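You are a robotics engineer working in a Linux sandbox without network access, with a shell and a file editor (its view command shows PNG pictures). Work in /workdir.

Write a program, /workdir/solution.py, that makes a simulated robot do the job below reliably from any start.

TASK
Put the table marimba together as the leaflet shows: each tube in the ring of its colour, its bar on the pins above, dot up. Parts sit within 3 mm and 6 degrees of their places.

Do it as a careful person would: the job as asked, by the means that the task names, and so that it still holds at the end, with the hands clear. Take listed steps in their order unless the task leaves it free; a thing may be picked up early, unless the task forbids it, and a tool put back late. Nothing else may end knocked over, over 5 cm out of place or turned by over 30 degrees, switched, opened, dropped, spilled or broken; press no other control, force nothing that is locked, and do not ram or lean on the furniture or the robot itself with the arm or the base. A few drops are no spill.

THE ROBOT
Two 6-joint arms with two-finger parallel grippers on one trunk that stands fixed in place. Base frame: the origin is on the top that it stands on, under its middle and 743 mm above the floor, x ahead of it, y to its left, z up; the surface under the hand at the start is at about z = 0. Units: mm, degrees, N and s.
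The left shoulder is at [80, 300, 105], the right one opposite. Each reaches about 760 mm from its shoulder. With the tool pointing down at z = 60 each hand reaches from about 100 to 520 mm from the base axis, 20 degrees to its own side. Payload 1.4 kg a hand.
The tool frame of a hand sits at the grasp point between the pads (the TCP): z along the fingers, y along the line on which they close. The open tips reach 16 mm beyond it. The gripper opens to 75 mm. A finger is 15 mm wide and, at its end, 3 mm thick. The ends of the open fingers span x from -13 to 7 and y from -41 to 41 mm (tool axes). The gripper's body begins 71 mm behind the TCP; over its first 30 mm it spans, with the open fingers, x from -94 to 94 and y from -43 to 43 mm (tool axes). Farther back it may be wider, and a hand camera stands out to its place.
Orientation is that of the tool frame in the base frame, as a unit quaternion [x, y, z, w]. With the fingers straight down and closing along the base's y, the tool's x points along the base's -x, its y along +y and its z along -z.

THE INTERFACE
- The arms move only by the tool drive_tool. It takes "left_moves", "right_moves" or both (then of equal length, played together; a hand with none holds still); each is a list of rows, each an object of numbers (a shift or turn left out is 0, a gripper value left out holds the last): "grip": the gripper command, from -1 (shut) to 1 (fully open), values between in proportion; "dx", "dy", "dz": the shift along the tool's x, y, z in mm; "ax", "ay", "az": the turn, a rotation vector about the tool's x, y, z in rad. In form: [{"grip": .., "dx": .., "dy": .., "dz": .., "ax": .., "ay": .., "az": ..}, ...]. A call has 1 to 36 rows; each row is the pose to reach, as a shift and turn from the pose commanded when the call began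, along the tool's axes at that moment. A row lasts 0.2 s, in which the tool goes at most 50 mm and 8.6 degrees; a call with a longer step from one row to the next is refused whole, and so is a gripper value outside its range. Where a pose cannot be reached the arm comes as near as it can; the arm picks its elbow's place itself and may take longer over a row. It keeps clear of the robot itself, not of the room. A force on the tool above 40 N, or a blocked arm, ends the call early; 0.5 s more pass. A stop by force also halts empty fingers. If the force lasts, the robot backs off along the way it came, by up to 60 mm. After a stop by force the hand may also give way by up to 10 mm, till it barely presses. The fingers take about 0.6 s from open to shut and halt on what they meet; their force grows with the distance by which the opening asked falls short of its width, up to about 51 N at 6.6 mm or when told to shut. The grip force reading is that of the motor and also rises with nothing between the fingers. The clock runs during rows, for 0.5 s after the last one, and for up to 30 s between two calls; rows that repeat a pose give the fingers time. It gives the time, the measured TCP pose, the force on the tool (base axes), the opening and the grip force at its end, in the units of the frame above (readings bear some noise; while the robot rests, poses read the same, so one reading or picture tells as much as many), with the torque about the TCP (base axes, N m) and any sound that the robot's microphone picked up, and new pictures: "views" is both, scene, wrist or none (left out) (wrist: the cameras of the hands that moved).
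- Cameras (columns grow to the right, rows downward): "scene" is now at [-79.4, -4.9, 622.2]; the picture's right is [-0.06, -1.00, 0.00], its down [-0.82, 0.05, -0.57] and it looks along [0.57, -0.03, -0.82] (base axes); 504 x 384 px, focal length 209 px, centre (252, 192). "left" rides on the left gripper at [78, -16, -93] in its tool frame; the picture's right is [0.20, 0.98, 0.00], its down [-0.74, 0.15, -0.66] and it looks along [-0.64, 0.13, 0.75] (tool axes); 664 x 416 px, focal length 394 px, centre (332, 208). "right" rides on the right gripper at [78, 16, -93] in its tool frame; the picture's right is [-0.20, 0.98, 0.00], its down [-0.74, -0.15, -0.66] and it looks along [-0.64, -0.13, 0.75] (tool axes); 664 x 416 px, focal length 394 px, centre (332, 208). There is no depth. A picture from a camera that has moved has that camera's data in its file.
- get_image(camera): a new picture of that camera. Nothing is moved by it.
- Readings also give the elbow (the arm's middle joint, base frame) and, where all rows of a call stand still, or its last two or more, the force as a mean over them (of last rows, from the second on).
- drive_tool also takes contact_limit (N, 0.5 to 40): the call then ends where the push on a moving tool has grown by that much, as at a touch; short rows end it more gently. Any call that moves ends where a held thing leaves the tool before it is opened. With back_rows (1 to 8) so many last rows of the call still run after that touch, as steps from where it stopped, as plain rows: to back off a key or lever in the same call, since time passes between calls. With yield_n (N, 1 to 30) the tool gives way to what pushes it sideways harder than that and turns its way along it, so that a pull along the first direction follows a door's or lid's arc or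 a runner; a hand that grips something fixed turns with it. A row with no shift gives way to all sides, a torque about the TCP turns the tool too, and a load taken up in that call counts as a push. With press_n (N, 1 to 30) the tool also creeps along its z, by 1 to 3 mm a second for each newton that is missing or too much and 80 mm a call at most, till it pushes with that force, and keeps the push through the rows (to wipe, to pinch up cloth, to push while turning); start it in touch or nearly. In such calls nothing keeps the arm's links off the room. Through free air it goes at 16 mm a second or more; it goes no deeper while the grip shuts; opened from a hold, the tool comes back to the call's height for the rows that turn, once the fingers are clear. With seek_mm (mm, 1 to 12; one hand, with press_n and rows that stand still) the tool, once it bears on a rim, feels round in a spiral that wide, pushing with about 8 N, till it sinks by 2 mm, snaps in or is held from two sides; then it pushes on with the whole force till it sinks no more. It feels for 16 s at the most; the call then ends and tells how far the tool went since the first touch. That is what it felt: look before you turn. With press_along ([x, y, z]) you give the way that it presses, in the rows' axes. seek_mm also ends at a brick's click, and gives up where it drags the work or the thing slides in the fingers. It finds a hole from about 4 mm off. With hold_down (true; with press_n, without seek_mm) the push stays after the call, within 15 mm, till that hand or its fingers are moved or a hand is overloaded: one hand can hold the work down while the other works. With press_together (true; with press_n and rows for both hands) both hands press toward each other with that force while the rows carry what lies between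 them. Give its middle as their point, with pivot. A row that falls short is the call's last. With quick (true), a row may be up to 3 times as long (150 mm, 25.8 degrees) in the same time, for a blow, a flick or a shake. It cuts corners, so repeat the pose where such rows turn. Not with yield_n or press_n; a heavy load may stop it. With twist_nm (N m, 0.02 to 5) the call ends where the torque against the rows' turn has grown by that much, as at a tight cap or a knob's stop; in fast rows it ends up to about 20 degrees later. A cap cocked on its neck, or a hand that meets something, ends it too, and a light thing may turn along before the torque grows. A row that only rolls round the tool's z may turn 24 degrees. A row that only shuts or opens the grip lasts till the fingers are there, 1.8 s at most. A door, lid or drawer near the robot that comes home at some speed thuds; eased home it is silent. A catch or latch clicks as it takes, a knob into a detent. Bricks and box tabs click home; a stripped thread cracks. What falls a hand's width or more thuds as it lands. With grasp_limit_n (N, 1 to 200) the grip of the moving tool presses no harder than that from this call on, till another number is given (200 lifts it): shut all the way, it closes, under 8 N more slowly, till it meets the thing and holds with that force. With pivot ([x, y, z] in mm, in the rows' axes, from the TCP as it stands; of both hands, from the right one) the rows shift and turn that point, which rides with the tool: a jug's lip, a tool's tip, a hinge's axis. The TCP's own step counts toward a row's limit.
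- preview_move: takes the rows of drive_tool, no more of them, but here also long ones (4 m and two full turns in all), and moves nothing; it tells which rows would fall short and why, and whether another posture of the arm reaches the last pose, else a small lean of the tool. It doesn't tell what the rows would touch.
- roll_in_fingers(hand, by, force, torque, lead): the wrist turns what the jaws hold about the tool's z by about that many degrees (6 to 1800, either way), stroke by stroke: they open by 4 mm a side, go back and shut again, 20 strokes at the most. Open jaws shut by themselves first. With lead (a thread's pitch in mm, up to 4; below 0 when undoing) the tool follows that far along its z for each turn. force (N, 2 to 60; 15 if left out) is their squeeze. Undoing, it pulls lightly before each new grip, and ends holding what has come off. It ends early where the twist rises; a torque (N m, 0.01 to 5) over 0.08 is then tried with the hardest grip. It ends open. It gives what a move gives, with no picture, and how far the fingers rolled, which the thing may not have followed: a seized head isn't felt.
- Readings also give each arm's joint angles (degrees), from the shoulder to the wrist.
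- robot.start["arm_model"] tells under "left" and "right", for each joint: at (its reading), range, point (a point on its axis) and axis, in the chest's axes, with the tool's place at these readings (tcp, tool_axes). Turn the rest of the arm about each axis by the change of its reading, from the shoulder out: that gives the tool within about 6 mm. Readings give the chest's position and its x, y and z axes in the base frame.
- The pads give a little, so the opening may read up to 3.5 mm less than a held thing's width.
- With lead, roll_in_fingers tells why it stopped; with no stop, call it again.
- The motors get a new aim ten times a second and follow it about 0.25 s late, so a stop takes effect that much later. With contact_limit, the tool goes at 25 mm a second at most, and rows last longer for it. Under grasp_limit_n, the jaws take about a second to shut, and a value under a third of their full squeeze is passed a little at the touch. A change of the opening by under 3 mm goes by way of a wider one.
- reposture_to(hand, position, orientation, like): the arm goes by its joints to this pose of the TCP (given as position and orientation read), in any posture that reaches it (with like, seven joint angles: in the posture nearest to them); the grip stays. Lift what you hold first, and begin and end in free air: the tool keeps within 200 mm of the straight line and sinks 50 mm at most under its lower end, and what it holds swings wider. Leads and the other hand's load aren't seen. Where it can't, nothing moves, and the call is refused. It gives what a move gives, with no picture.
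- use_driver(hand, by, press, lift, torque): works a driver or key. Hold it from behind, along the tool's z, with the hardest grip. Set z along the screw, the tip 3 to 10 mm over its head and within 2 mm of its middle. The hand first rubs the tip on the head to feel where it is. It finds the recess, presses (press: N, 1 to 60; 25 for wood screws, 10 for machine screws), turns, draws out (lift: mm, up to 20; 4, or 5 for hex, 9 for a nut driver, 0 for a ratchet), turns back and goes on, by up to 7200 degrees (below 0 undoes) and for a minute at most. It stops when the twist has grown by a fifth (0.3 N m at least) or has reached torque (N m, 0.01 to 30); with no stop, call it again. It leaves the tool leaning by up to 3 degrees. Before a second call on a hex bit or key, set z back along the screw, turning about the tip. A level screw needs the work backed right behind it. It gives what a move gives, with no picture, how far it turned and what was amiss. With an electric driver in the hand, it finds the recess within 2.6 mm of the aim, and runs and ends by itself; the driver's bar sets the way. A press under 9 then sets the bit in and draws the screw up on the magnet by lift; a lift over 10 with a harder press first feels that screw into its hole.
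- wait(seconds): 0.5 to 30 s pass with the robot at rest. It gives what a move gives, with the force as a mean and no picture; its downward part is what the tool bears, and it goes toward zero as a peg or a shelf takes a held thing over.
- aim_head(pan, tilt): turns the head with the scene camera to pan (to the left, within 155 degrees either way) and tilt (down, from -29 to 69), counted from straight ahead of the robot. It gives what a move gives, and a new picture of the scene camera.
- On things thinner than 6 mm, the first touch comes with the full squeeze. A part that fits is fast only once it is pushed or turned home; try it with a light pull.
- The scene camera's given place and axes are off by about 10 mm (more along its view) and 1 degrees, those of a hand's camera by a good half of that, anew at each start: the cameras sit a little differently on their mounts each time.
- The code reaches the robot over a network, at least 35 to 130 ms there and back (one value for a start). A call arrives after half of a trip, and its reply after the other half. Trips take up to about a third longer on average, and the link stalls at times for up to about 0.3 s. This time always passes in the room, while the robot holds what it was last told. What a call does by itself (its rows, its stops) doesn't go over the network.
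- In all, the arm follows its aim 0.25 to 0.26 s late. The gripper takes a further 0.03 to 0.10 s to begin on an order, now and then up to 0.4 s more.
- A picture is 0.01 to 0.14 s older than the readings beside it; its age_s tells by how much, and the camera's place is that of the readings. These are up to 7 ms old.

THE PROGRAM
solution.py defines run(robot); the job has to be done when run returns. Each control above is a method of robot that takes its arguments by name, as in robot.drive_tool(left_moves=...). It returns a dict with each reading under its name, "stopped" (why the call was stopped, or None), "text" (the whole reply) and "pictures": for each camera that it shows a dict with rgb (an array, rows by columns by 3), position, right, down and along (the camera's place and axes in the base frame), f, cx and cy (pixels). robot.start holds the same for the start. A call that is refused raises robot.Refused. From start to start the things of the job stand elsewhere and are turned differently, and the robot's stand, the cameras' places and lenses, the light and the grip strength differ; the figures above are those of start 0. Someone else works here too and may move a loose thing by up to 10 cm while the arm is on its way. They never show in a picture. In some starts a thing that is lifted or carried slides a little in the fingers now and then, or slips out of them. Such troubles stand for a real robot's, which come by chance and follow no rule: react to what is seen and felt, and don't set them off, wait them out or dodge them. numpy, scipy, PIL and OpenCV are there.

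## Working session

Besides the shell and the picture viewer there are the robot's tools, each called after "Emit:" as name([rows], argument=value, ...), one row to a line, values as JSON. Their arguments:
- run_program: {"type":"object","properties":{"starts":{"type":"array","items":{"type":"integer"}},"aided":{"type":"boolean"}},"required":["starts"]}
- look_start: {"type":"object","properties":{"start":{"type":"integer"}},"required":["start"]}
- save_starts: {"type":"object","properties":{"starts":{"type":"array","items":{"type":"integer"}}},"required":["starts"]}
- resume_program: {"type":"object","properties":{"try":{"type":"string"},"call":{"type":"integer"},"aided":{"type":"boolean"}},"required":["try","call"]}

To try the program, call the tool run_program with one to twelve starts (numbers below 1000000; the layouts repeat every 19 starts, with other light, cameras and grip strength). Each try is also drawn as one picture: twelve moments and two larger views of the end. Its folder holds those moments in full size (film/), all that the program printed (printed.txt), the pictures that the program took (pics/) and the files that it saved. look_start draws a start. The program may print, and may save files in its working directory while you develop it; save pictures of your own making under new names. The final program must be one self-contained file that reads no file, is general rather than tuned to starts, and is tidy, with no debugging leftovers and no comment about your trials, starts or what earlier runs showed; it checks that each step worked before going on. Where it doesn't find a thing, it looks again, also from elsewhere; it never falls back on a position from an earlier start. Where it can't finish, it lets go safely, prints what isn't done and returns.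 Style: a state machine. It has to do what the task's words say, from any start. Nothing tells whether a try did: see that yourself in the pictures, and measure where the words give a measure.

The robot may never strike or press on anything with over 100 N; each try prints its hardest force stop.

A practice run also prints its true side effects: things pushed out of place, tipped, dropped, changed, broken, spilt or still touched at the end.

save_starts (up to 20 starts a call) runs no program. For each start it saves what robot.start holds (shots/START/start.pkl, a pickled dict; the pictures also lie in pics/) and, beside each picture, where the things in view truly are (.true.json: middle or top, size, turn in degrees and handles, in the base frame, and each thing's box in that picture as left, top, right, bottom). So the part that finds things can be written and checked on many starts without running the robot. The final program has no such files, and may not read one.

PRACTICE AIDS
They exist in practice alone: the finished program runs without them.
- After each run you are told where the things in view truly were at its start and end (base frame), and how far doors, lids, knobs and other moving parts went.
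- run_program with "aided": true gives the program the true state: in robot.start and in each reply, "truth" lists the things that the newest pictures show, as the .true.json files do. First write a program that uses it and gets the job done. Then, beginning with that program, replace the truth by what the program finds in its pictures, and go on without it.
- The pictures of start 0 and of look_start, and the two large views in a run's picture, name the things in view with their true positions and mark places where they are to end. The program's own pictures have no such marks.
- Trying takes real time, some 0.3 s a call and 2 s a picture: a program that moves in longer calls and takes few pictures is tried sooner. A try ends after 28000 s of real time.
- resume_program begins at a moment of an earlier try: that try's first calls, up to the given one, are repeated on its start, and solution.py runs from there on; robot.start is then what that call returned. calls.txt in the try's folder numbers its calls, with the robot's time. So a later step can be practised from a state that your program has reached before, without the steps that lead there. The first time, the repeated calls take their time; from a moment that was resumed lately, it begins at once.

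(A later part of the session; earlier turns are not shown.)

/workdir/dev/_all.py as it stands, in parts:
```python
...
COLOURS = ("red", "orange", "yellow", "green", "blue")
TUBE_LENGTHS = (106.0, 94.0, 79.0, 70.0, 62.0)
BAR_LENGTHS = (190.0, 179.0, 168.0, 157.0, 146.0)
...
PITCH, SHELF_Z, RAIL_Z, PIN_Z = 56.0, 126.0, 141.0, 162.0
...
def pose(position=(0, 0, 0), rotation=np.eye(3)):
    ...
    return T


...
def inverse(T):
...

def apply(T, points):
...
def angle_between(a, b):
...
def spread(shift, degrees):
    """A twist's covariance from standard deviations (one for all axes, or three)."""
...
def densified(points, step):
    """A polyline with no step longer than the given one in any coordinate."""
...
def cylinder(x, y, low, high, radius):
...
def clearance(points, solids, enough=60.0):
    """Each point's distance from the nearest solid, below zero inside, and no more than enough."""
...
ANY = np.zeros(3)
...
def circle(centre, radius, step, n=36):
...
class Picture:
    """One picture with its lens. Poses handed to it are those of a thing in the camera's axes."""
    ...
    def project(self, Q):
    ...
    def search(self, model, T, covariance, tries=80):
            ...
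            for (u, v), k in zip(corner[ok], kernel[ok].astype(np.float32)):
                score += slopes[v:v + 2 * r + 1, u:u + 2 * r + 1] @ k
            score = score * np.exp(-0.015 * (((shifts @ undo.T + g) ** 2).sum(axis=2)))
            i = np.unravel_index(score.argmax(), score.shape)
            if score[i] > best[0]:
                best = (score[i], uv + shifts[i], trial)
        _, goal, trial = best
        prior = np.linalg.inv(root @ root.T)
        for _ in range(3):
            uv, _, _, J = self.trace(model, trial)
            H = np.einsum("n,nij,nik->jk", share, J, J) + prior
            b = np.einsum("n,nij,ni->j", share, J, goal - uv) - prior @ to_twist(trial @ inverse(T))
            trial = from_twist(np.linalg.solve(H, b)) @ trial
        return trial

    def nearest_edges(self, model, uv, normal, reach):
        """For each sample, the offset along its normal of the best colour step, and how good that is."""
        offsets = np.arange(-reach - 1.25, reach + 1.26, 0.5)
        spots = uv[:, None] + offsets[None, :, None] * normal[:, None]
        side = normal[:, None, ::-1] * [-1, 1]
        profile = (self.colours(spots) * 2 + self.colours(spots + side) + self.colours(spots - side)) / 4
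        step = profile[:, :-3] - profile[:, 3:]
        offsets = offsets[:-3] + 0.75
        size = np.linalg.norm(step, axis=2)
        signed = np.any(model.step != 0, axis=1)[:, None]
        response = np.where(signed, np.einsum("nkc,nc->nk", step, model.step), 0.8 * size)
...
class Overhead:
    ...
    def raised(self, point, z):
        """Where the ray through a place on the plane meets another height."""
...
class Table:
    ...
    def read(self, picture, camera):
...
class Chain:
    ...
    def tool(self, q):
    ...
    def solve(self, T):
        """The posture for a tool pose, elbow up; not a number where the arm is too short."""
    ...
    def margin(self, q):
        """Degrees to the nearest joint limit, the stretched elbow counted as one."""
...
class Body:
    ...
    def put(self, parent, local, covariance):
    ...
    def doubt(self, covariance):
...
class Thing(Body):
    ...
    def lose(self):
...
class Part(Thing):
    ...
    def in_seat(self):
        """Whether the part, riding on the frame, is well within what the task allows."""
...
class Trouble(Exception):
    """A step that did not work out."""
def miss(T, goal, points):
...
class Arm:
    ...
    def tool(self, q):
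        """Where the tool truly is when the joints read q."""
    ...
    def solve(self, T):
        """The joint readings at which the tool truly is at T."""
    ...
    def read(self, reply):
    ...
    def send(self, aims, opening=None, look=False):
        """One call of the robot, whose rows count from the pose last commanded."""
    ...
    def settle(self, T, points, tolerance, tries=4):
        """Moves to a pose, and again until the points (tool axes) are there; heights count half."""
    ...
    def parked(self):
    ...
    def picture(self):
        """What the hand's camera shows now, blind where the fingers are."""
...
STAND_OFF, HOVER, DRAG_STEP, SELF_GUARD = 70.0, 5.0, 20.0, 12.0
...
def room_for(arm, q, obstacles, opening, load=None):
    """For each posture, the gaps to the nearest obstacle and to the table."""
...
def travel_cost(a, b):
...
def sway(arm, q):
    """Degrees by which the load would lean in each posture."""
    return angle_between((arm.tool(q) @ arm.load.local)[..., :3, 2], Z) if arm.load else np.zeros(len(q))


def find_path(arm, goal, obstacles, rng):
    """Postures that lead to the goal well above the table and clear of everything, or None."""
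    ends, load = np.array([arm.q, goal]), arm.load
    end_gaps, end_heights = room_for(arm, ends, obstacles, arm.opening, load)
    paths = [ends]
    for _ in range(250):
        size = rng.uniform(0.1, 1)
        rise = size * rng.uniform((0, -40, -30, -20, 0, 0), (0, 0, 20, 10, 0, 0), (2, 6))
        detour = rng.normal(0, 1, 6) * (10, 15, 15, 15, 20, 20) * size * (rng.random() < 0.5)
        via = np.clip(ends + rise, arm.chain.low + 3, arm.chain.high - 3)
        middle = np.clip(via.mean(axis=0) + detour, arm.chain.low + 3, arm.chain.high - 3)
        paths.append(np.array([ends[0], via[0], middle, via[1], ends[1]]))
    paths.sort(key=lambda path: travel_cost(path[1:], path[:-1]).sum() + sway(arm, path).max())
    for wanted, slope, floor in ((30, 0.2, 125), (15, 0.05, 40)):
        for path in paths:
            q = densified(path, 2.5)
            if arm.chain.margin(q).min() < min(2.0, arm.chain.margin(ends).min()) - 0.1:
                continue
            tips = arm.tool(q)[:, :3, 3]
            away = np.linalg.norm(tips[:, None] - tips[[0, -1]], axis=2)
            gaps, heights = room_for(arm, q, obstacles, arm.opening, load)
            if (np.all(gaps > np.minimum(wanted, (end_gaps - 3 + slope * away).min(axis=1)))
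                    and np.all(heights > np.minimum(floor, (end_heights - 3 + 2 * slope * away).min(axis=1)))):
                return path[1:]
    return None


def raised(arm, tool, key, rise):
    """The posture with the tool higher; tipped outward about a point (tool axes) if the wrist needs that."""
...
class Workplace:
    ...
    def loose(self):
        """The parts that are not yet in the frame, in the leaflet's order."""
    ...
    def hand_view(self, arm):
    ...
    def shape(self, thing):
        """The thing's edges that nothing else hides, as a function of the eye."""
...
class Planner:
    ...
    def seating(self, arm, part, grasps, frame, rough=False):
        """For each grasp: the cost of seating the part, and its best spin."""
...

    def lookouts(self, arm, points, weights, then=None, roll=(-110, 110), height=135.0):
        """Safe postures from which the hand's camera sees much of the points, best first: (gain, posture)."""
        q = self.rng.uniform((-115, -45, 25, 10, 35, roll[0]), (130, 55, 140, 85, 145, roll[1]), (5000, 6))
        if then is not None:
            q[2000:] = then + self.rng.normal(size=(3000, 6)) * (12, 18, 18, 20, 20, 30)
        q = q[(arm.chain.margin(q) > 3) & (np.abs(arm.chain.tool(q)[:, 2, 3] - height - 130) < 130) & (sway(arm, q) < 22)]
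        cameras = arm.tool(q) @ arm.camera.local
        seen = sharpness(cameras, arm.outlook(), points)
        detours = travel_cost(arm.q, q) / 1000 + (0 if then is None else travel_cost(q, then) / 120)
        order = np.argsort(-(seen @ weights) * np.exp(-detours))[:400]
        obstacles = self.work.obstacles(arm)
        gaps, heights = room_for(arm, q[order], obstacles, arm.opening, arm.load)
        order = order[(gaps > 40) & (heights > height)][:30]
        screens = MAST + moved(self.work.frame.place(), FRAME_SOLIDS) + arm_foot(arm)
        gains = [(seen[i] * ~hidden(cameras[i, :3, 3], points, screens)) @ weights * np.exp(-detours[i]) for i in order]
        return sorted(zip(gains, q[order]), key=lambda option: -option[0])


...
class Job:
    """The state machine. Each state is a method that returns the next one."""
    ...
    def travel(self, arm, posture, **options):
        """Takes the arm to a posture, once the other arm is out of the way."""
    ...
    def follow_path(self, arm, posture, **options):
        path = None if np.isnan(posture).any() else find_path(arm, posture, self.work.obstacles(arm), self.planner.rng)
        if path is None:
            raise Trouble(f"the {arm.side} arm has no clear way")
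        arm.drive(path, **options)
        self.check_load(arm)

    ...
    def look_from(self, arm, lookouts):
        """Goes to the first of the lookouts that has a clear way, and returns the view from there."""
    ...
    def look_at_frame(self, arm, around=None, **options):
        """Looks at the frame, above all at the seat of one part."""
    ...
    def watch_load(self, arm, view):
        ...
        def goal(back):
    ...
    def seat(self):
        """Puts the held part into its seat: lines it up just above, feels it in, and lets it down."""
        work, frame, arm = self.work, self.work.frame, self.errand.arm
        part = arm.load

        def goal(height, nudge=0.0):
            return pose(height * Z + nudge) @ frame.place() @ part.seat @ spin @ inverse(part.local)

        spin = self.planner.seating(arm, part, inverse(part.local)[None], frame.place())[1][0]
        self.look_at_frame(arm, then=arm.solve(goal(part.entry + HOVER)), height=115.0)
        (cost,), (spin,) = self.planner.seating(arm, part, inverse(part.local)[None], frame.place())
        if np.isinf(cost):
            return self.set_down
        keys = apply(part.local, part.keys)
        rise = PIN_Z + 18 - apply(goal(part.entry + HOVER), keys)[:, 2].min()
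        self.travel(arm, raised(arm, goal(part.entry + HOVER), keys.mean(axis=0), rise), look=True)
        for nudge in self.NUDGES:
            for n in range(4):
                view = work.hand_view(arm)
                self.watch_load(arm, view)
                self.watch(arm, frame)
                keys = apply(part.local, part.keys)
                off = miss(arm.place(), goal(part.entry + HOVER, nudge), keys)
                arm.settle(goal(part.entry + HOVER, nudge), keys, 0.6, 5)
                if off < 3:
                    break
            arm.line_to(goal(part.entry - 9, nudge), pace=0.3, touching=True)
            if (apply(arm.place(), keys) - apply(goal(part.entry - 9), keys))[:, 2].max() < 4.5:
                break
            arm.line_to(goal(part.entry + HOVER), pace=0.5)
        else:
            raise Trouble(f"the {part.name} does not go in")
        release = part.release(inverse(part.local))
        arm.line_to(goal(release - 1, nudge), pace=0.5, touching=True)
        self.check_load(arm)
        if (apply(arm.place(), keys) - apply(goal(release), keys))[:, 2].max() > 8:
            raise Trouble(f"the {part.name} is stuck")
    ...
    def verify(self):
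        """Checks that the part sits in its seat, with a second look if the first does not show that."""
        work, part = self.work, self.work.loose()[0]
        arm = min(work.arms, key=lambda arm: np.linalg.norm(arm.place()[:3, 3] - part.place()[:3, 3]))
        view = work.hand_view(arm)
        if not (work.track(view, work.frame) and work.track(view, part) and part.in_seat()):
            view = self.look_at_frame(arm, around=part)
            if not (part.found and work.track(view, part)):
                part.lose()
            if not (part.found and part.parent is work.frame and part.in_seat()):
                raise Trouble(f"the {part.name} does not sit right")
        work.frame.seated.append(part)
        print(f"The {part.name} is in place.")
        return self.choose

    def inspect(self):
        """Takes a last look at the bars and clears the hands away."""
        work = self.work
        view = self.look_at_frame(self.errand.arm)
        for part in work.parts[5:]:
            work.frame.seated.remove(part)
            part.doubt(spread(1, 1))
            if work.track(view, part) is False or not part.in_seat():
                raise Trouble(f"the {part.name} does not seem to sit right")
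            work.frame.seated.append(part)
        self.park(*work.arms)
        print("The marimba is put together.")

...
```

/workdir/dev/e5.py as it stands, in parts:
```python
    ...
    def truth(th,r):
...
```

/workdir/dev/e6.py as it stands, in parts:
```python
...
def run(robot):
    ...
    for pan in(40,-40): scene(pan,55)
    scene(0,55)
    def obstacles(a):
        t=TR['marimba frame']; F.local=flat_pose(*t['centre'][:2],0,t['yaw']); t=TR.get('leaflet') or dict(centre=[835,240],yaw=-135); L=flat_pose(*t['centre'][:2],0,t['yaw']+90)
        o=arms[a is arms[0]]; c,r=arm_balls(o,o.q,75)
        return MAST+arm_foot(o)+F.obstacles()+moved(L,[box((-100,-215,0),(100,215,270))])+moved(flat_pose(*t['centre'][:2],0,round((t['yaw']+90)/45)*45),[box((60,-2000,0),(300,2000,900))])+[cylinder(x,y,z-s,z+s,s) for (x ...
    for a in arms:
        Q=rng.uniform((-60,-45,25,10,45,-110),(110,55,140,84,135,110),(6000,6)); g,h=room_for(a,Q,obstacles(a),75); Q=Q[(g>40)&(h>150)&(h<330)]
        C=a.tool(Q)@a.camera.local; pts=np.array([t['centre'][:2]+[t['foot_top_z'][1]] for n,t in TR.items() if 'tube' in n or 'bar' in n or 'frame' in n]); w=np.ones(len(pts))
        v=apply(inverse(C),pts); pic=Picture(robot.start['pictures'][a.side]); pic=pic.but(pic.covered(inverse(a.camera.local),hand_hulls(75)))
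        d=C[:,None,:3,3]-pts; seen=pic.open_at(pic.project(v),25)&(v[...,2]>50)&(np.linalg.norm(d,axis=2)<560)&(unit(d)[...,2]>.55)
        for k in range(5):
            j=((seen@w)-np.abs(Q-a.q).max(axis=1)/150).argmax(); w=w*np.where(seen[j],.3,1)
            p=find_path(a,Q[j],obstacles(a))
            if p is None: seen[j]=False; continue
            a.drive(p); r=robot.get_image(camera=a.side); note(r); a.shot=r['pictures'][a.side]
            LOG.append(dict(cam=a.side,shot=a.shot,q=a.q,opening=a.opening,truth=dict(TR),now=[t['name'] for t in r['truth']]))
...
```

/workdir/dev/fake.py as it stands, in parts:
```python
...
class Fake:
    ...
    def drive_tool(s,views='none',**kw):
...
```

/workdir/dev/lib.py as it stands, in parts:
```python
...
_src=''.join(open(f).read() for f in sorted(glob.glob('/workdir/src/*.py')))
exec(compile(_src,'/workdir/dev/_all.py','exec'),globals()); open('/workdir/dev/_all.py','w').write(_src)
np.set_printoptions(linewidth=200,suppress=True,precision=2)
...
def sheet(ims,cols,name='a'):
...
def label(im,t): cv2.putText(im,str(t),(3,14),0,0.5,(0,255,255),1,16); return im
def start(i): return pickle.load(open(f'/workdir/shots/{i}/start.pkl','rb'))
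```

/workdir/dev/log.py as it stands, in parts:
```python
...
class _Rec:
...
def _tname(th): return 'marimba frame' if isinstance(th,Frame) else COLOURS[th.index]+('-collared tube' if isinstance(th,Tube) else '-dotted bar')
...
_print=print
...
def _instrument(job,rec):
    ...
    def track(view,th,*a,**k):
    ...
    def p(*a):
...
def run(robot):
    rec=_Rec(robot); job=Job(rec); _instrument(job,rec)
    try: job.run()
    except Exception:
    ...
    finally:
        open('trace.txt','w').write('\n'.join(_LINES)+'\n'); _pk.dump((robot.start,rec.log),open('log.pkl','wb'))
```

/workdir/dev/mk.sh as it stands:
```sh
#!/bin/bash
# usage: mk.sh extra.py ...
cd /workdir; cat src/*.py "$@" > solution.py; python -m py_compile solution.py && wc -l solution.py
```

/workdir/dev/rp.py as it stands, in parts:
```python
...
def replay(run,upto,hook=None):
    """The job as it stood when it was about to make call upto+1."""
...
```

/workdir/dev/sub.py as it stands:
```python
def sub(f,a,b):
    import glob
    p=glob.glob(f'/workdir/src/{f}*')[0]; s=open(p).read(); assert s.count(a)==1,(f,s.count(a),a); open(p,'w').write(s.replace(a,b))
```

View /workdir/view/a.png

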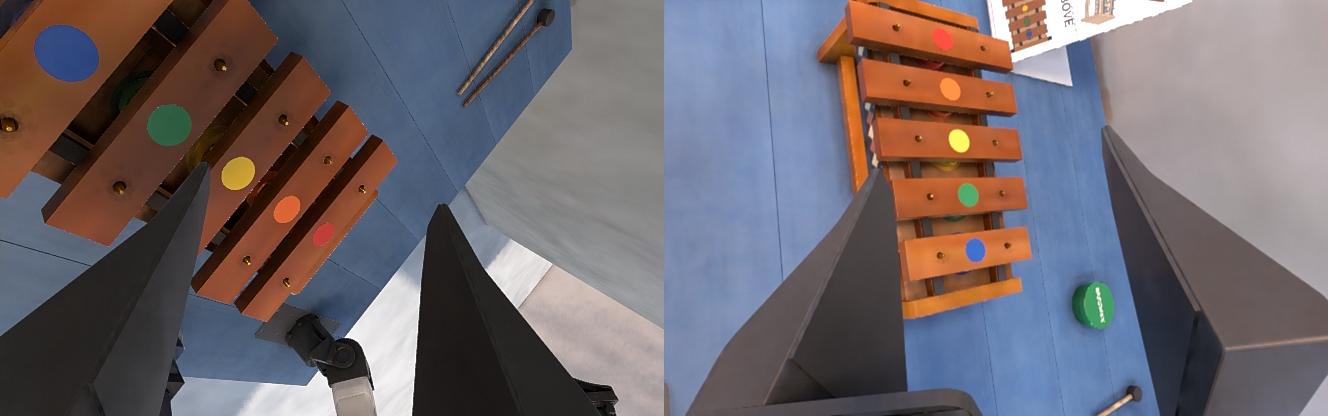

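```bash
cd /workdir/dev; cat > /tmp/e.py <<'EOF'
from sub import sub
sub('55','''def find_path(arm, goal, obstacles, rng):
    """Postures that lead to the goal well above the table and clear of everything, or None."""
    ends, load = np.array([arm.q, goal]), arm.load
    end_gaps, end_heights = room_for(arm, ends, obstacles, arm.opening, load)
    paths = [ends]
    for _ in range(250):
        size = rng.uniform(0.1, 1)
        rise = size * rng.uniform((0, -40, -30, -20, 0, 0), (0, 0, 20, 10, 0, 0), (2, 6))
        detour = rng.normal(0, 1, 6) * (10, 15, 15, 15, 20, 20) * size * (rng.random() < 0.5)
        via = np.clip(ends + rise, arm.chain.low + 3, arm.chain.high - 3)
        middle = np.clip(via.mean(axis=0) + detour, arm.chain.low + 3, arm.chain.high - 3)
        paths.append(np.array([ends[0], via[0], middle, via[1], ends[1]]))
    paths.sort(key=lambda path: travel_cost(path[1:], path[:-1]).sum() + sway(arm, path).max())
    for wanted, slope, floor in ((30, 0.2, 125), (15, 0.05, 40)):
        for path in paths:
            q = densified(path, 2.5)
            if arm.chain.margin(q).min() < min(2.0, arm.chain.margin(ends).min()) - 0.1:
                continue
            tips = arm.tool(q)[:, :3, 3]
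            away = np.linalg.norm(tips[:, None] - tips[[0, -1]], axis=2)
            gaps, heights = room_for(arm, q, obstacles, arm.opening, load)
            if (np.all(gaps > np.minimum(wanted, (end_gaps - 3 + slope * away).min(axis=1)))
                    and np.all(heights > np.minimum(floor, (end_heights - 3 + 2 * slope * away).min(axis=1)))):
                return path[1:]
    return None


''','')
sub('55','''    return angle_between((arm.tool(q) @ arm.load.local)[..., :3, 2], Z) if arm.load else np.zeros(len(q))
''','''    return angle_between((arm.tool(q) @ arm.load.local)[..., :3, 2], Z) if arm.load else np.zeros(q.shape[:-1])
''')
sub('65','''    def lookouts(self''','''    def candidate_paths(self, arm, goal):
        """The straight way and many that rise or swerve, the shortest first; a load is best kept level, low and in the open."""
        ends, n = np.array([arm.q, goal]), 400
        sizes = np.r_[0, self.rng.uniform(0.05, 1, n - 1)][:, None, None]
        rises = self.rng.uniform((0, -40, -30, -20, 0, 0), (0, 0, 20, 10, 0, 0), (n, 2, 6))
        swerves = self.rng.normal(size=(n, 3, 6)) * (10, 15, 15, 15, 20, 20) * (self.rng.random((n, 3, 1)) < (0.2, 0.5, 0.2) * np.ones((1, 1, 3))).any(axis=2, keepdims=True)
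        vias = ends + sizes * rises
        vias = np.stack([vias[:, 0], vias.mean(axis=1), vias[:, 1]], axis=1) + sizes * swerves
        vias = np.clip(vias, np.minimum(arm.chain.low + 3, ends.min(axis=0)), np.maximum(arm.chain.high - 3, ends.max(axis=0)))
        paths = np.concatenate([np.tile(ends[0], (n, 1, 1)), vias, np.tile(ends[1], (n, 1, 1))], axis=1)
        costs = travel_cost(paths[:, 1:], paths[:, :-1]).sum(axis=1) + sway(arm, vias).max(axis=1)
        if arm.load:
            points = arm.tool(vias)[..., :3, 3]
            costs += (points[..., 2] / 4 - clearance(points, self.work.fences, 170.0) / 2).mean(axis=1)
        return paths[np.argsort(costs)]

    def path(self, arm, goal):
        """Postures that lead to the goal clear of everything and above whatever may be on the table, or None."""
        obstacles, ends = self.work.obstacles(arm), np.array([arm.q, goal])
        standing = [TUBE_LENGTHS[part.index] for part in self.work.loose() if isinstance(part, Tube) and part is not arm.load]
        end_gaps, end_heights = room_for(arm, ends, obstacles, arm.opening, arm.load)
        paths = self.candidate_paths(arm, goal)
        for wanted, slope, floor in ((30, 0.2, 20 + max([35] + standing)), (15, 0.05, 40)):
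            for path in paths:
                q = densified(path, 2.5)
                if arm.chain.margin(q).min() < min(2.0, arm.chain.margin(ends).min()) - 0.1:
                    continue
                tips = arm.tool(q)[:, :3, 3]
                away = np.linalg.norm(tips[:, None] - tips[[0, -1]], axis=2)
                gaps, heights = room_for(arm, q, obstacles, arm.opening, arm.load)
                if (np.all(gaps > np.minimum(wanted, (end_gaps - 3 + slope * away).min(axis=1)))
                        and np.all(heights > np.minimum(floor, (end_heights - 3 + 2 * slope * away).min(axis=1)))):
                    return path[1:]
        return None

    def lookouts(self''')
sub('65',''' * (self.rng.random((n, 3, 1)) < (0.2, 0.5, 0.2) * np.ones((1, 1, 3))).any(axis=2, keepdims=True)
''','''
        swerves *= self.rng.random((n, 3, 1)) < [[0.2], [0.5], [0.2]]
''')
sub('70','find_path(arm, posture, self.work.obstacles(arm), self.planner.rng)\n        if path is None','self.planner.path(arm, posture)\n        if path is None')
sub('70','find_path(arm, posture, self.work.obstacles(arm), self.planner.rng)','self.planner.path(arm, posture)')
sub('70','''        spin = self.planner.seating(arm, part, inverse(part.local)[None], frame.place())[1][0]
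        self.look_at_frame(arm, then=arm.solve(goal(part.entry + HOVER)), height=115.0)
        (cost,), (spin,) = self.planner.seating(arm, part, inverse(part.local)[None], frame.place())
        if np.isinf(cost):
            return self.set_down
        keys = apply(part.local, part.keys)
        rise = PIN_Z + 18 - apply(goal(part.entry + HOVER), keys)[:, 2].min()
        self.travel(arm, raised(arm, goal(part.entry + HOVER), keys.mean(axis=0), rise), look=True)
        for nudge''','''        for _ in range(3):
            (cost,), (spin,) = self.planner.seating(arm, part, inverse(part.local)[None], frame.place())
            if np.isinf(cost):
                return self.set_down
            above, keys = goal(part.entry + HOVER), apply(part.local, part.keys)
            rise = PIN_Z + 22 - apply(above, keys)[:, 2].min()
            self.travel(arm, raised(arm, above, keys.mean(axis=0), rise), look=True)
            view = work.hand_view(arm)
            self.watch_load(arm, view)
            if not work.track(view, frame):
                self.look_at_frame(arm, around=part, then=arm.q, height=115.0)
            elif miss(above, goal(part.entry + HOVER), np.r_[keys, self.FINGERTIPS]) < 8:
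                break
        else:
            raise Trouble(f"the seat of the {part.name} does not show")
        arm.settle(goal(part.entry + HOVER), keys, 1.5)
        for nudge''')
sub('70','''        view = self.look_at_frame(self.errand.arm)
        for part in work.parts[5:]:
            work.frame.seated.remove(part)
            part.doubt(spread(1, 1))
            if work.track(view, part) is False or not part.in_seat():
                raise Trouble(f"the {part.name} does not seem to sit right")
            work.frame.seated.append(part)
''','''        view = self.look_at_frame(self.errand.arm)
        for part in work.parts[5:]:
            place = part.local
            work.frame.seated.remove(part)
            if work.track(view, part) is False or miss(part.local, place, part.keys) > 5:
                part.put(work.frame, place, spread(1.5, 1.5))
                return self.verify
            work.frame.seated.append(part)
''')
sub('70','''        view = work.hand_view(arm)
        if not (work.track(view, work.frame) and work.track(view, part) and part.in_seat()):
            view = self.look_at_frame(arm, around=part)
            if not (part.found and work.track(view, part)):
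                part.lose()
            if not (part.found and part.parent is work.frame and part.in_seat()):
                raise Trouble(f"the {part.name} does not sit right")
        work.frame.seated.append(part)
        print(f"The {part.name} is in place.")
        return self.choose
''','''        for look in range(3):
            view = self.look_at_frame(arm, around=part) if look else work.hand_view(arm)
            seen = part.found and work.track(view, work.frame) and work.track(view, part)
            if seen and part.parent is work.frame and part.in_seat():
                work.frame.seated.append(part)
                print(f"The {part.name} is in place.")
                return self.choose
        if not seen:
            part.lose()
        raise Trouble(f"the {part.name} does not sit right")
''')
sub('70','with a second look if the first does not show that','with more looks if the first does not show that')
EOF
PYTHONPATH=. python /tmp/e.py
cat > e9.py <<'EOF'

class _Dropped(BaseException): pass
def run(robot):
    rec=_Rec(robot); job=Job(rec); _instrument(job,rec); w=job.work; out=[]; rng=np.random.default_rng(int(abs(robot.start['left_position'][0])*1000))
    plan={'t':None}; dropped=[]; loose=w.loose
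    w.loose=lambda: [p for p in loose() if p not in dropped]
    for arm in w.arms:
        def mk(arm,send):
            def s2(aims,opening=None,look=False):
                if arm.load and plan['t'] is not None and len(aims)>7:
                    k=int(plan['t']*len(aims)); plan['t']=None
                    rows=[]
                    for i,step in enumerate(inverse(arm.chain.tool(arm.aim))@arm.chain.tool(np.array(aims[:k+5]))):
                        rows.append(dict(zip(("dx","dy","dz","ax","ay","az"),np.r_[step[:3,3],Rotation.from_matrix(step[:3,:3]).as_rotvec()].tolist())))
                        if i>=k: rows[-1]['grip']=0.1
                    r=rec.drive_tool(**{arm.side+'_moves':rows}); arm.read(r); arm.aim=np.array(aims[:k+5][-1]) if not r['stopped'] else arm.q.copy(); plan['from']=arm.tool(np.array(aims[min(k+1,len(aims)-1)]))[:3,3]
                    raise _Dropped()
                return send(aims,opening,look)
            return s2
        arm.send=mk(arm,arm.send)
    def record(part,arm):
        views=[]; c=plan['from']*[1,1,0]+30*Z
        for j in range(3):
            pts=c+np.r_[[0*Z],circle(0*Z,90,ANY,8).points]
            L=job.planner.lookouts(arm,pts,np.r_[3,np.ones(8)],height=200.0)
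            v=job.look_from(arm,L[3*j:]); w.track(v,w.frame); t=rec.truth.get(_tname(part))
            views.append(dict(shot=arm.shot,blind=v.picture.blind,cam=arm.camera.place(),known={th.name:th.place() for th in w.things if th.found},seated=[p.name for p in w.frame.seated]))
            if _tname(part) in rec.fresh: c=np.array(t['centre'],float)
        out.append(dict(name=part.name,views=views,truth=t,origin=plan['from'],all=dict(rec.truth),fences=[tuple(s) for s in w.fences]))
        _print(part.name,'from',plan['from'].round(),'to',np.round(t['centre']),'tilt',t['tilt'],t['foot_top_z'])
        h=TUBE_LENGTHS[part.index]/2 if isinstance(part,Tube) else BAR_LENGTHS[part.index]/2
        part.put(None,pose(t['centre']),spread(1,1)); part.found=True; part.solids=[cylinder(0,0,-t['centre'][2],t['foot_top_z'][1]-t['centre'][2],h*0.8)]; dropped.append(part)
    state=job.wake; n=0
    try:
        for _ in range(200):
            try:
                if state==job.seat: plan['t']=rng.uniform(0.15,1.0) if rng.random()<0.8 else None
                if state==job.inspect: break
                state=state()
            except _Dropped:
                arm=job.errand.arm; part=arm.load; arm.load=None; part.lose(); part.last_seen=None; record(part,arm); state=job.choose
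            except Trouble as e:
                _print(str(e)[:100]); state=job.recover; n+=1
                if n>2: break
    except Exception: _print(_tb.format_exc()[-900:])
    finally: _pk.dump(out,open('drops.pkl','wb')); open('trace.txt','w').write('\n'.join(_LINES)+'\n')
EOF
cd ..; dev/mk.sh dev/log.py dev/e9.py
```

```text
2232 solution.py
```

Emit:
run_program(starts=[13,12], aided=true)

```text
start 13: the program ran to its end; ended at 2754 s after 754 calls; force stops 0; side effects: mb tube red on the floor; picture: runs/023_start13/film.png
truly, at the start (base frame, mm): marimba frame middle [247.0, 30.0, 81.0], turned -9.0 degrees; red-collared tube middle [365.0, 400.0, 53.0], turned 86.0 degrees; red-dotted bar middle [535.0, -109.0, 8.0], turned 115.0 degrees; orange-collared tube middle [425.0, -266.0, 47.0], turned -131.0 degrees; orange-dotted bar middle [330.0, 210.0, 8.0], turned -78.0 degrees; yellow-collared tube middle [220.0, 337.0, 40.0], turned -40.0 degrees; yellow-dotted bar middle [228.0, -559.0, 8.0], turned 59.0 degrees; green-collared tube middle [289.0, 336.0, 35.0], turned 23.0 degrees; green-dotted bar middle [239.0, -240.0, 8.0], turned -7.0 degrees; blue-dotted bar middle [240.0, 491.0, 8.0], turned -57.0 degrees; leaflet middle [602.0, 269.0, 133.0], turned -99.0 degrees; beeswax tin lid middle [660.0, -240.0, 27.0], turned -90.0 degrees; beeswax tin middle [660.0, -240.0, 15.0], turned -90.0 degrees; marimba mallet middle [640.0, -420.0, 11.0], turned -86.0 degrees
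truly, at the end (base frame, mm): marimba frame middle [247.0, 30.0, 81.0], turned -9.0 degrees; red-collared tube middle [-54.0, 45.0, -723.0], turned 78.0 degrees; red-dotted bar middle [470.0, -81.0, 8.0], turned 154.0 degrees; orange-collared tube middle [192.0, 39.0, 91.0], turned -70.0 degrees; orange-dotted bar middle [247.0, 231.0, 8.0], turned 164.0 degrees; yellow-collared tube middle [247.0, 30.0, 99.0], turned -79.0 degrees; yellow-dotted bar middle [228.0, -559.0, 8.0], turned 59.0 degrees; green-collared tube middle [346.0, 431.0, 17.0], turned 49.0 degrees; green-dotted bar middle [239.0, -240.0, 8.0], turned -7.0 degrees; blue-collared tube middle [357.0, 12.0, 107.0], turned 108.0 degrees; blue-dotted bar middle [240.0, 491.0, 8.0], turned -57.0 degrees; leaflet middle [602.0, 269.0, 133.0], turned -99.0 degrees
red tube from [120.  72. 298.] to [ -54.   45. -723.] tilt 88 [-746.0, -700.0]
the green tube is not where it was
green tube from [394. 252. 170.] to [346. 431.  17.] tilt 87 [-5.0, 38.0]
red bar from [402. -79. 225.] to [470. -81.   8.] tilt 0 [0.0, 15.0]

start 12: the program ran to its end; ended at 2586 s after 742 calls; force stops 0; side effects: none; picture: runs/023_start12/film.png
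truly, at the start (base frame, mm): marimba frame middle [290.0, 153.0, 81.0], turned -1.0 degrees; red-collared tube middle [357.0, 622.0, 53.0], turned 51.0 degrees; red-dotted bar middle [414.0, -325.0, 8.0], turned 63.0 degrees; orange-collared tube middle [210.0, -115.0, 47.0], turned 16.0 degrees; orange-dotted bar middle [356.0, 342.0, 8.0], turned -32.0 degrees; yellow-dotted bar middle [555.0, 4.0, 8.0], turned -160.0 degrees; green-collared tube middle [162.0, 308.0, 35.0], turned -55.0 degrees; green-dotted bar middle [400.0, -53.0, 8.0], turned -94.0 degrees; blue-collared tube middle [369.0, -153.0, 31.0], turned 13.0 degrees; blue-dotted bar middle [303.0, 716.0, 8.0], turned -113.0 degrees; marimba mallet middle [640.0, -270.0, 11.0], turned -95.0 degrees; marimba mallet middle [640.0, -220.0, 11.0], turned -86.0 degrees; leaflet middle [620.0, 567.0, 133.0], turned -87.0 degrees; beeswax tin lid middle [660.0, -40.0, 27.0], turned -90.0 degrees; beeswax tin middle [660.0, -40.0, 15.0], turned -90.0 degrees
truly, at the end (base frame, mm): marimba frame middle [290.0, 153.0, 81.0], turned -1.0 degrees; red-collared tube middle [218.0, 166.0, 143.0], turned 114.0 degrees; red-dotted bar middle [177.0, 154.0, 163.0], turned 179.0 degrees; orange-collared tube middle [187.0, 51.0, 32.0], turned 30.0 degrees; orange-dotted bar middle [355.0, 398.0, 8.0], turned -2.0 degrees; yellow-dotted bar middle [555.0, 4.0, 8.0], turned -160.0 degrees; green-collared tube middle [284.0, 39.0, 17.0], turned 61.0 degrees; green-dotted bar middle [400.0, -53.0, 8.0], turned -94.0 degrees; blue-collared tube middle [323.0, -115.0, 17.0], turned -8.0 degrees; blue-dotted bar middle [303.0, 716.0, 8.0], turned -113.0 degrees
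red tube from [212. 165. 287.] to [219. 166. 140.] tilt 90 [114.0, 165.0]
orange tube from [234. 129. 264.] to [187.  51.  32.] tilt 109 [-8.0, 72.0]
yellow tube from [391. 171. 255.] to [532. 165.  17.] tilt 87 [-10.0, 44.0]
green tube from [281.   6. 200.] to [284.  39.  17.] tilt 87 [-5.0, 39.0]
blue tube from [412.  -4. 210.] to [ 323. -115.   17.] tilt 86 [-6.0, 40.0]
red bar from [173.  98. 198.] to [177. 154. 163.] tilt 9 [142.0, 184.0]
the orange bar is not where it was
```

```bash
cd /workdir; for s in 13 12; do grep -v "track" runs/023_start$s/trace.txt | cut -c1-120 | awk '/fetch (red|orange) bar/{f=1} f' | head -40; grep "orange bar" runs/023_start$s/trace.txt | head -30 | cut -c1-110; done 2>&1 | head -120
```

```text
[131 421s] fetch red bar right cost 2.7 pitch 15 seat
[142 440s] seat
[147 466s] choose
[147 466s] survey
[149 474s] choose
      cpu 28
[149 474s] fetch orange bar left cost 200.0 pitch 0 spot [240. 230.]
[157 518s] set_down
[164 534s] choose
[164 534s] survey
[166 541s] choose
      cpu 44
[166 541s] fetch orange bar left cost 200.0 pitch 0 spot [280. 200.]
[174 588s] set_down
[182 607s] choose
[182 607s] survey
[184 612s] choose
      cpu 38
[184 612s] fetch orange bar left cost 200.0 pitch 0 spot [240. 230.]
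[195 661s] set_down
[203 678s] choose
[203 678s] survey
[205 686s] choose
      cpu 36
[205 686s] fetch orange bar left cost 200.0 pitch 0 spot [280. 200.]
[213 733s] set_down
[221 748s] choose
[221 748s] survey
[223 753s] choose
      cpu 37
[223 753s] fetch orange bar left cost 200.0 pitch 0 spot [240. 230.]
[231 797s] set_down
[238 814s] choose
[238 814s] survey
[240 822s] choose
      cpu 42
[240 822s] fetch orange bar left cost 200.0 pitch 0 spot [280. 200.]
[249 873s] set_down
[256 890s] choose
[256 890s] survey
     [10 56s] FOUND orange bar q 0.96 s 40 err [-7.1  0.7 -0.5] yaw 0.8
     [22 124s] track orange bar True q 0.88 s 67 err [-7.2  1.5 -0.5] yaw 0.7
     [68 282s] track orange bar True q 0.97 s 54 err [-6.5  1.7 -0.6] yaw 0.8
     [89 323s] track orange bar True q 1.00 s 89 err [-6.2  1.3 -0.6] yaw 0.7
     [93 337s] track orange bar True q 0.99 s 66 err [-6.3  1.3 -0.6] yaw 0.7
[149 474s] fetch orange bar left cost 200.0 pitch 0 spot [240. 230.]
     [150 507s] track orange bar True q 0.91 s 106 err [-8.1  0.8 -0.6] yaw 0.7
     [151 510s] track orange bar True q 1.00 s 115 err [-7.9  0.9 -0.6] yaw 0.7
     [153 512s] track orange bar True q 0.96 s 132 err [-7.9  0.9 -0.6] yaw 0.7
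     [158 518s] track orange bar True q 0.89 s 98 err [-7.6 -0.3  0.6] yaw 0.7
     [159 525s] track orange bar True q 0.94 s 104 err [-8.7 -1.3 -0.2] yaw 0.3
     [164 534s] track orange bar True q 0.98 s 119 err [-8.1 -1.1 -0.4] yaw 0.5
[166 541s] fetch orange bar left cost 200.0 pitch 0 spot [280. 200.]
     [167 577s] track orange bar True q 0.98 s 96 err [-7.4 -2.  -0.5] yaw 0.1
     [168 580s] track orange bar True q 1.00 s 113 err [-8.1 -2.4 -0.4] yaw 0.2
     [170 582s] track orange bar True q 0.94 s 132 err [-8.  -2.4 -0.4] yaw 0.3
     [175 588s] track orange bar True q 0.91 s 101 err [-7.6 -2.6 -0.3] yaw 0.2
     [176 597s] track orange bar True q 0.91 s 100 err [-7.5 -3.1 -1.1] yaw 0.2
     [182 607s] track orange bar True q 0.99 s 122 err [-7.2 -1.5 -0.4] yaw 0.4
[184 612s] fetch orange bar left cost 200.0 pitch 0 spot [240. 230.]
     [185 646s] track orange bar True q 0.81 s 101 err [-7.2 -2.1 -0.5] yaw 0.3
     [186 649s] track orange bar True q 1.00 s 111 err [-7.2 -2.2 -0.5] yaw 0.3
     [191 655s] track orange bar True q 0.96 s 133 err [-7.2 -2.  -0.5] yaw 0.3
     [196 661s] track orange bar True q 0.93 s 104 err [-6.9 -0.8  0.5] yaw 0.8
     [197 668s] track orange bar True q 0.93 s 104 err [-7.8 -2.   0.3] yaw -0.2
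     [203 678s] track orange bar True q 1.00 s 118 err [-7.6 -2.  -0.5] yaw 0.4
[205 686s] fetch orange bar left cost 200.0 pitch 0 spot [280. 200.]
     [206 721s] track orange bar True q 1.00 s 97 err [-7.5 -2.2 -0.5] yaw 0.3
     [207 724s] track orange bar True q 0.99 s 114 err [-7.7 -2.4 -0.4] yaw 0.3
     [209 726s] track orange bar True q 0.96 s 133 err [-7.8 -2.5 -0.5] yaw 0.3
[119 448s] fetch red bar right cost 12.9 pitch 20 seat
[129 468s] seat
[133 491s] choose
[133 491s] survey
[135 501s] choose
      cpu 22
[135 501s] fetch orange bar left cost 200.1 pitch 5 spot [330. 430.]
[145 543s] set_down
[153 556s] choose
[153 556s] survey
[155 560s] choose
      cpu 43
[155 560s] fetch orange bar left cost 200.0 pitch 0 spot [320. 350.]
[164 607s] set_down
[171 620s] choose
[171 620s] survey
[173 625s] choose
      cpu 34
[173 625s] fetch orange bar left cost 200.0 pitch 0 spot [350. 400.]
[181 670s] set_down
[188 683s] choose
[188 683s] survey
[190 689s] choose
      cpu 26
[190 689s] fetch orange bar left cost 200.0 pitch 0 spot [290. 380.]
[200 736s] set_down
[207 749s] choose
[207 749s] survey
[209 755s] choose
      cpu 22
[209 755s] fetch orange bar left cost 200.0 pitch 0 spot [360. 410.]
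[218 796s] set_down
[225 813s] choose
[225 813s] survey
[227 820s] choose
      cpu 27
[227 820s] fetch orange bar left cost 200.0 pitch 0 spot [320. 350.]
[231 857s] recover
[231 857s] survey
[233 864s] choose
     [5 25s] FOUND orange bar q 0.76 s 39 err [-11.5  -2.2  -0.5] yaw -0.0
     [10 54s] track orange bar True q 0.73 s 40 err [-7.3 -1.  -0.5] yaw 0.3
     [28 164s] track orange bar True q 0.80 s 77 err [-6.1  1.3 -0.5] yaw 0.5
     [31 182s] track orange bar True q 1.00 s 69 err [-6.   0.9 -0.5] yaw 0.4
     [76 329s] track orange bar True q 0.68 s 63 err [-4.7  0.9 -0.5] yaw 0.4
[135 501s] fetch orange bar left cost 200.1 pitch 5 spot [330. 430.]
     [136 528s] track orange bar True q 0.72 s 90 err [-3.   1.9 -0.5] yaw 0.0
     [137 531s] track orange bar True q 1.00 s 118 err [-3.4  2.  -0.5] yaw 0.1
     [140 534s] track orange bar True q 0.99 s 135 err [-3.6  2.  -0.5] yaw 0.1
     [146 543s] track orange bar True q 0.94 s 111 err [-3.7  1.4  0.5] yaw -0.0
```

```bash
cd /workdir/dev; cat > dv.py <<'EOF'
from lib import *
def drops(pat):
    for f in sorted(glob.glob(f'/workdir/runs/{pat}/drops.pkl')):
        for d in pickle.load(open(f,'rb')): d['run']=f.split('/')[3]; yield d
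if __name__=='__main__':
    ims=[]
    for d in drops(sys.argv[1]):
        c=np.array(d['truth']['centre'],float); best=None
        for v in d['views']:
            p=Picture(v['shot']); Q=apply(inverse(v['cam']),c); u=p.project(Q); m=min(u.min(),(p.size-u).min())
            if best is None or m>best[0]: best=(m,p,u)
        _,p,u=best; u=np.clip(u,0,p.size-1).astype(int); im=np.pad(p.rgb[:,:,::-1],((130,130),(130,130),(0,0)))[u[1]:u[1]+260,u[0]:u[0]+260].copy()
        ims.append(label(im,f"{d['run'][9:]} {d['name']} z{c[2]:.0f} t{d['truth']['tilt']}"))
    sheet(ims,5)
EOF
python dv.py '023*'
```

```text
(no output)
```

View /workdir/view/a.png

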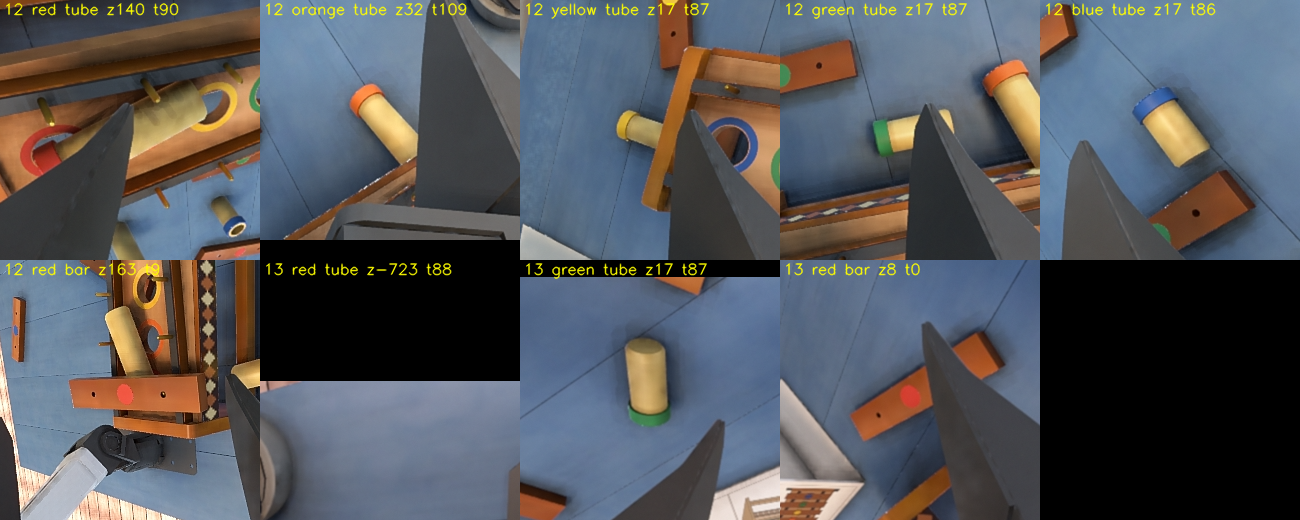

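```bash
cd /workdir/dev; git -C /workdir status >/dev/null 2>&1 || (cd /workdir && git init -q . 2>/dev/null; printf 'runs\nshots\nview\npics\nstart0\n*.pkl\n__pycache__\n' > /workdir/.gitignore; cd /workdir; git add -A >/dev/null 2>&1; git -c user.name=a -c user.email=a@b commit -qm wip; echo git $?); cat > r7.py <<'EOF'
from rp import *
ims=[]
def hook(job,R):
    w=job.work; pr=w.prospects; n=[0]
    def p2():
        P=pr(); n[0]+=1; t=w.table
        im=np.zeros(t.seen.shape+(3,),np.uint8); im[t.seen]=(90,90,90); im[t.bare]=(160,90,40); im[t.wooden]=(30,120,200)
        im[...,2]=np.maximum(im[...,2]*0.5,np.clip(np.sqrt(P)*400,0,255)); im=cv2.resize(im[::-1,::-1],None,fx=2,fy=2,interpolation=0)
        for p in w.parts:
            tr=R.truth.get(COLOURS[p.index]+('-collared tube' if isinstance(p,Tube) else '-dotted bar'))
            if tr: cv2.circle(im,(int((1000-tr['centre'][1])/5),int((1050-tr['centre'][0])/5)),4,(0,255,0) if p.found else (255,255,255),1)
        for a in w.arms:
            if not a.parked():
                c=a.camera.place(); e=c[:3,3]+c[:3,2]*c[2,3]/max(-c[2,2],.2); cv2.arrowedLine(im,*[(int((1000-x[1])/5),int((1050-x[0])/5)) for x in (c[:3,3],e)],(0,255,255),1)
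        ims.append(label(im,n[0])); return P
    w.prospects=p2
replay(sys.argv[1],int(sys.argv[2]),hook)
sheet(ims[:12],4)
EOF
grep -n "\] search" ../runs/023_start12/trace.txt | head -3; grep -n "fetch" ../runs/023_start12/trace.txt | head -1; time python r7.py 023_start12 33
```

```text
git 127
22:[14 75s] search
207:[233 864s] search
48:[31 182s] fetch red tube left cost 5.2 pitch 20 seatbash: git: command not found
Traceback (most recent call last):
  File "/workdir/dev/r7.py", line 17, in <module>
    replay(sys.argv[1],int(sys.argv[2]),hook)
    ~~~~~~^^^^^^^^^^^^^^^^^^^^^^^^^^^^^^^^^^^
  File "/workdir/dev/rp.py", line 27, in replay
    R=Replay(run,upto); job=Job(R)
  File "/workdir/dev/rp.py", line 8, in __init__
    s.dir=glob.glob(f'/workdir/runs/{run}*')[0]; s.start,s.log=pickle.load(open(s.dir+'/log.pkl','rb')); s.n=0; s.upto=upto
                                                                           ~~~~^^^^^^^^^^^^^^^^^^^^^^^
FileNotFoundError: [Errno 2] No such file or directory: '/workdir/runs/023_start12/log.pkl'

real	0m0.839s
user	0m0.970s
sys	0m0.072s
```

View /workdir/view/a.png

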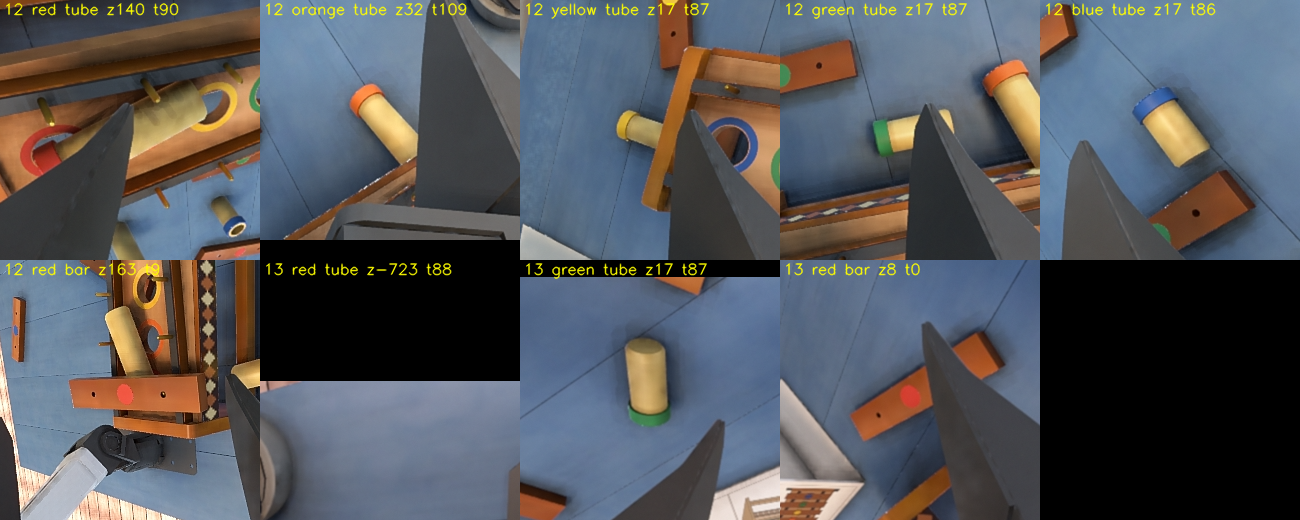

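```bash
cd /workdir; rm -f .gitignore; ls runs/022_start3; cd dev; time python r7.py 022_start3 32 && echo ok
```

```text
calls.txt
film
film.png
log.pkl
pics
printed.txt
solution.py
trace.txt
replay: differs at 11: drive_tool vs get_image 11Traceback (most recent call last):
  File "/workdir/dev/r7.py", line 18, in <module>
    sheet(ims[:12],4)
    ~~~~~^^^^^^^^^^^^
  File "/workdir/dev/lib.py", line 11, in sheet
    ims=list(ims); H=max(i.shape[0] for i in ims);W=max(i.shape[1] for i in ims)
                     ~~~^^^^^^^^^^^^^^^^^^^^^^^^^
ValueError: max() iterable argument is empty

real	0m10.314s
user	0m10.341s
sys	0m0.352s
```

```bash
cd /workdir/dev; python - <<'EOF'
s=open('lib.py').read()
s=s.replace("exec(compile(_src","if os.environ.get('OLD'): _src=open(glob.glob(f\"/workdir/runs/{os.environ['OLD']}*\")[0]+'/solution.py').read().split('import pickle as _pk')[0]\nexec(compile(_src",1)
open('lib.py','w').write(s)
EOF
time OLD=022_start3 python r7.py 022_start3 32 && echo ok
```

```text
replay: end 32
ok/workdir/dev/r7.py:8: RuntimeWarning: invalid value encountered in sqrt
  im[...,2]=np.maximum(im[...,2]*0.5,np.clip(np.sqrt(P)*400,0,255)); im=cv2.resize(im[::-1,::-1],None,fx=2,fy=2,interpolation=0)
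/workdir/dev/r7.py:8: RuntimeWarning: invalid value encountered in cast
  im[...,2]=np.maximum(im[...,2]*0.5,np.clip(np.sqrt(P)*400,0,255)); im=cv2.resize(im[::-1,::-1],None,fx=2,fy=2,interpolation=0)

real	0m26.308s
user	0m28.394s
sys	0m1.120s
```

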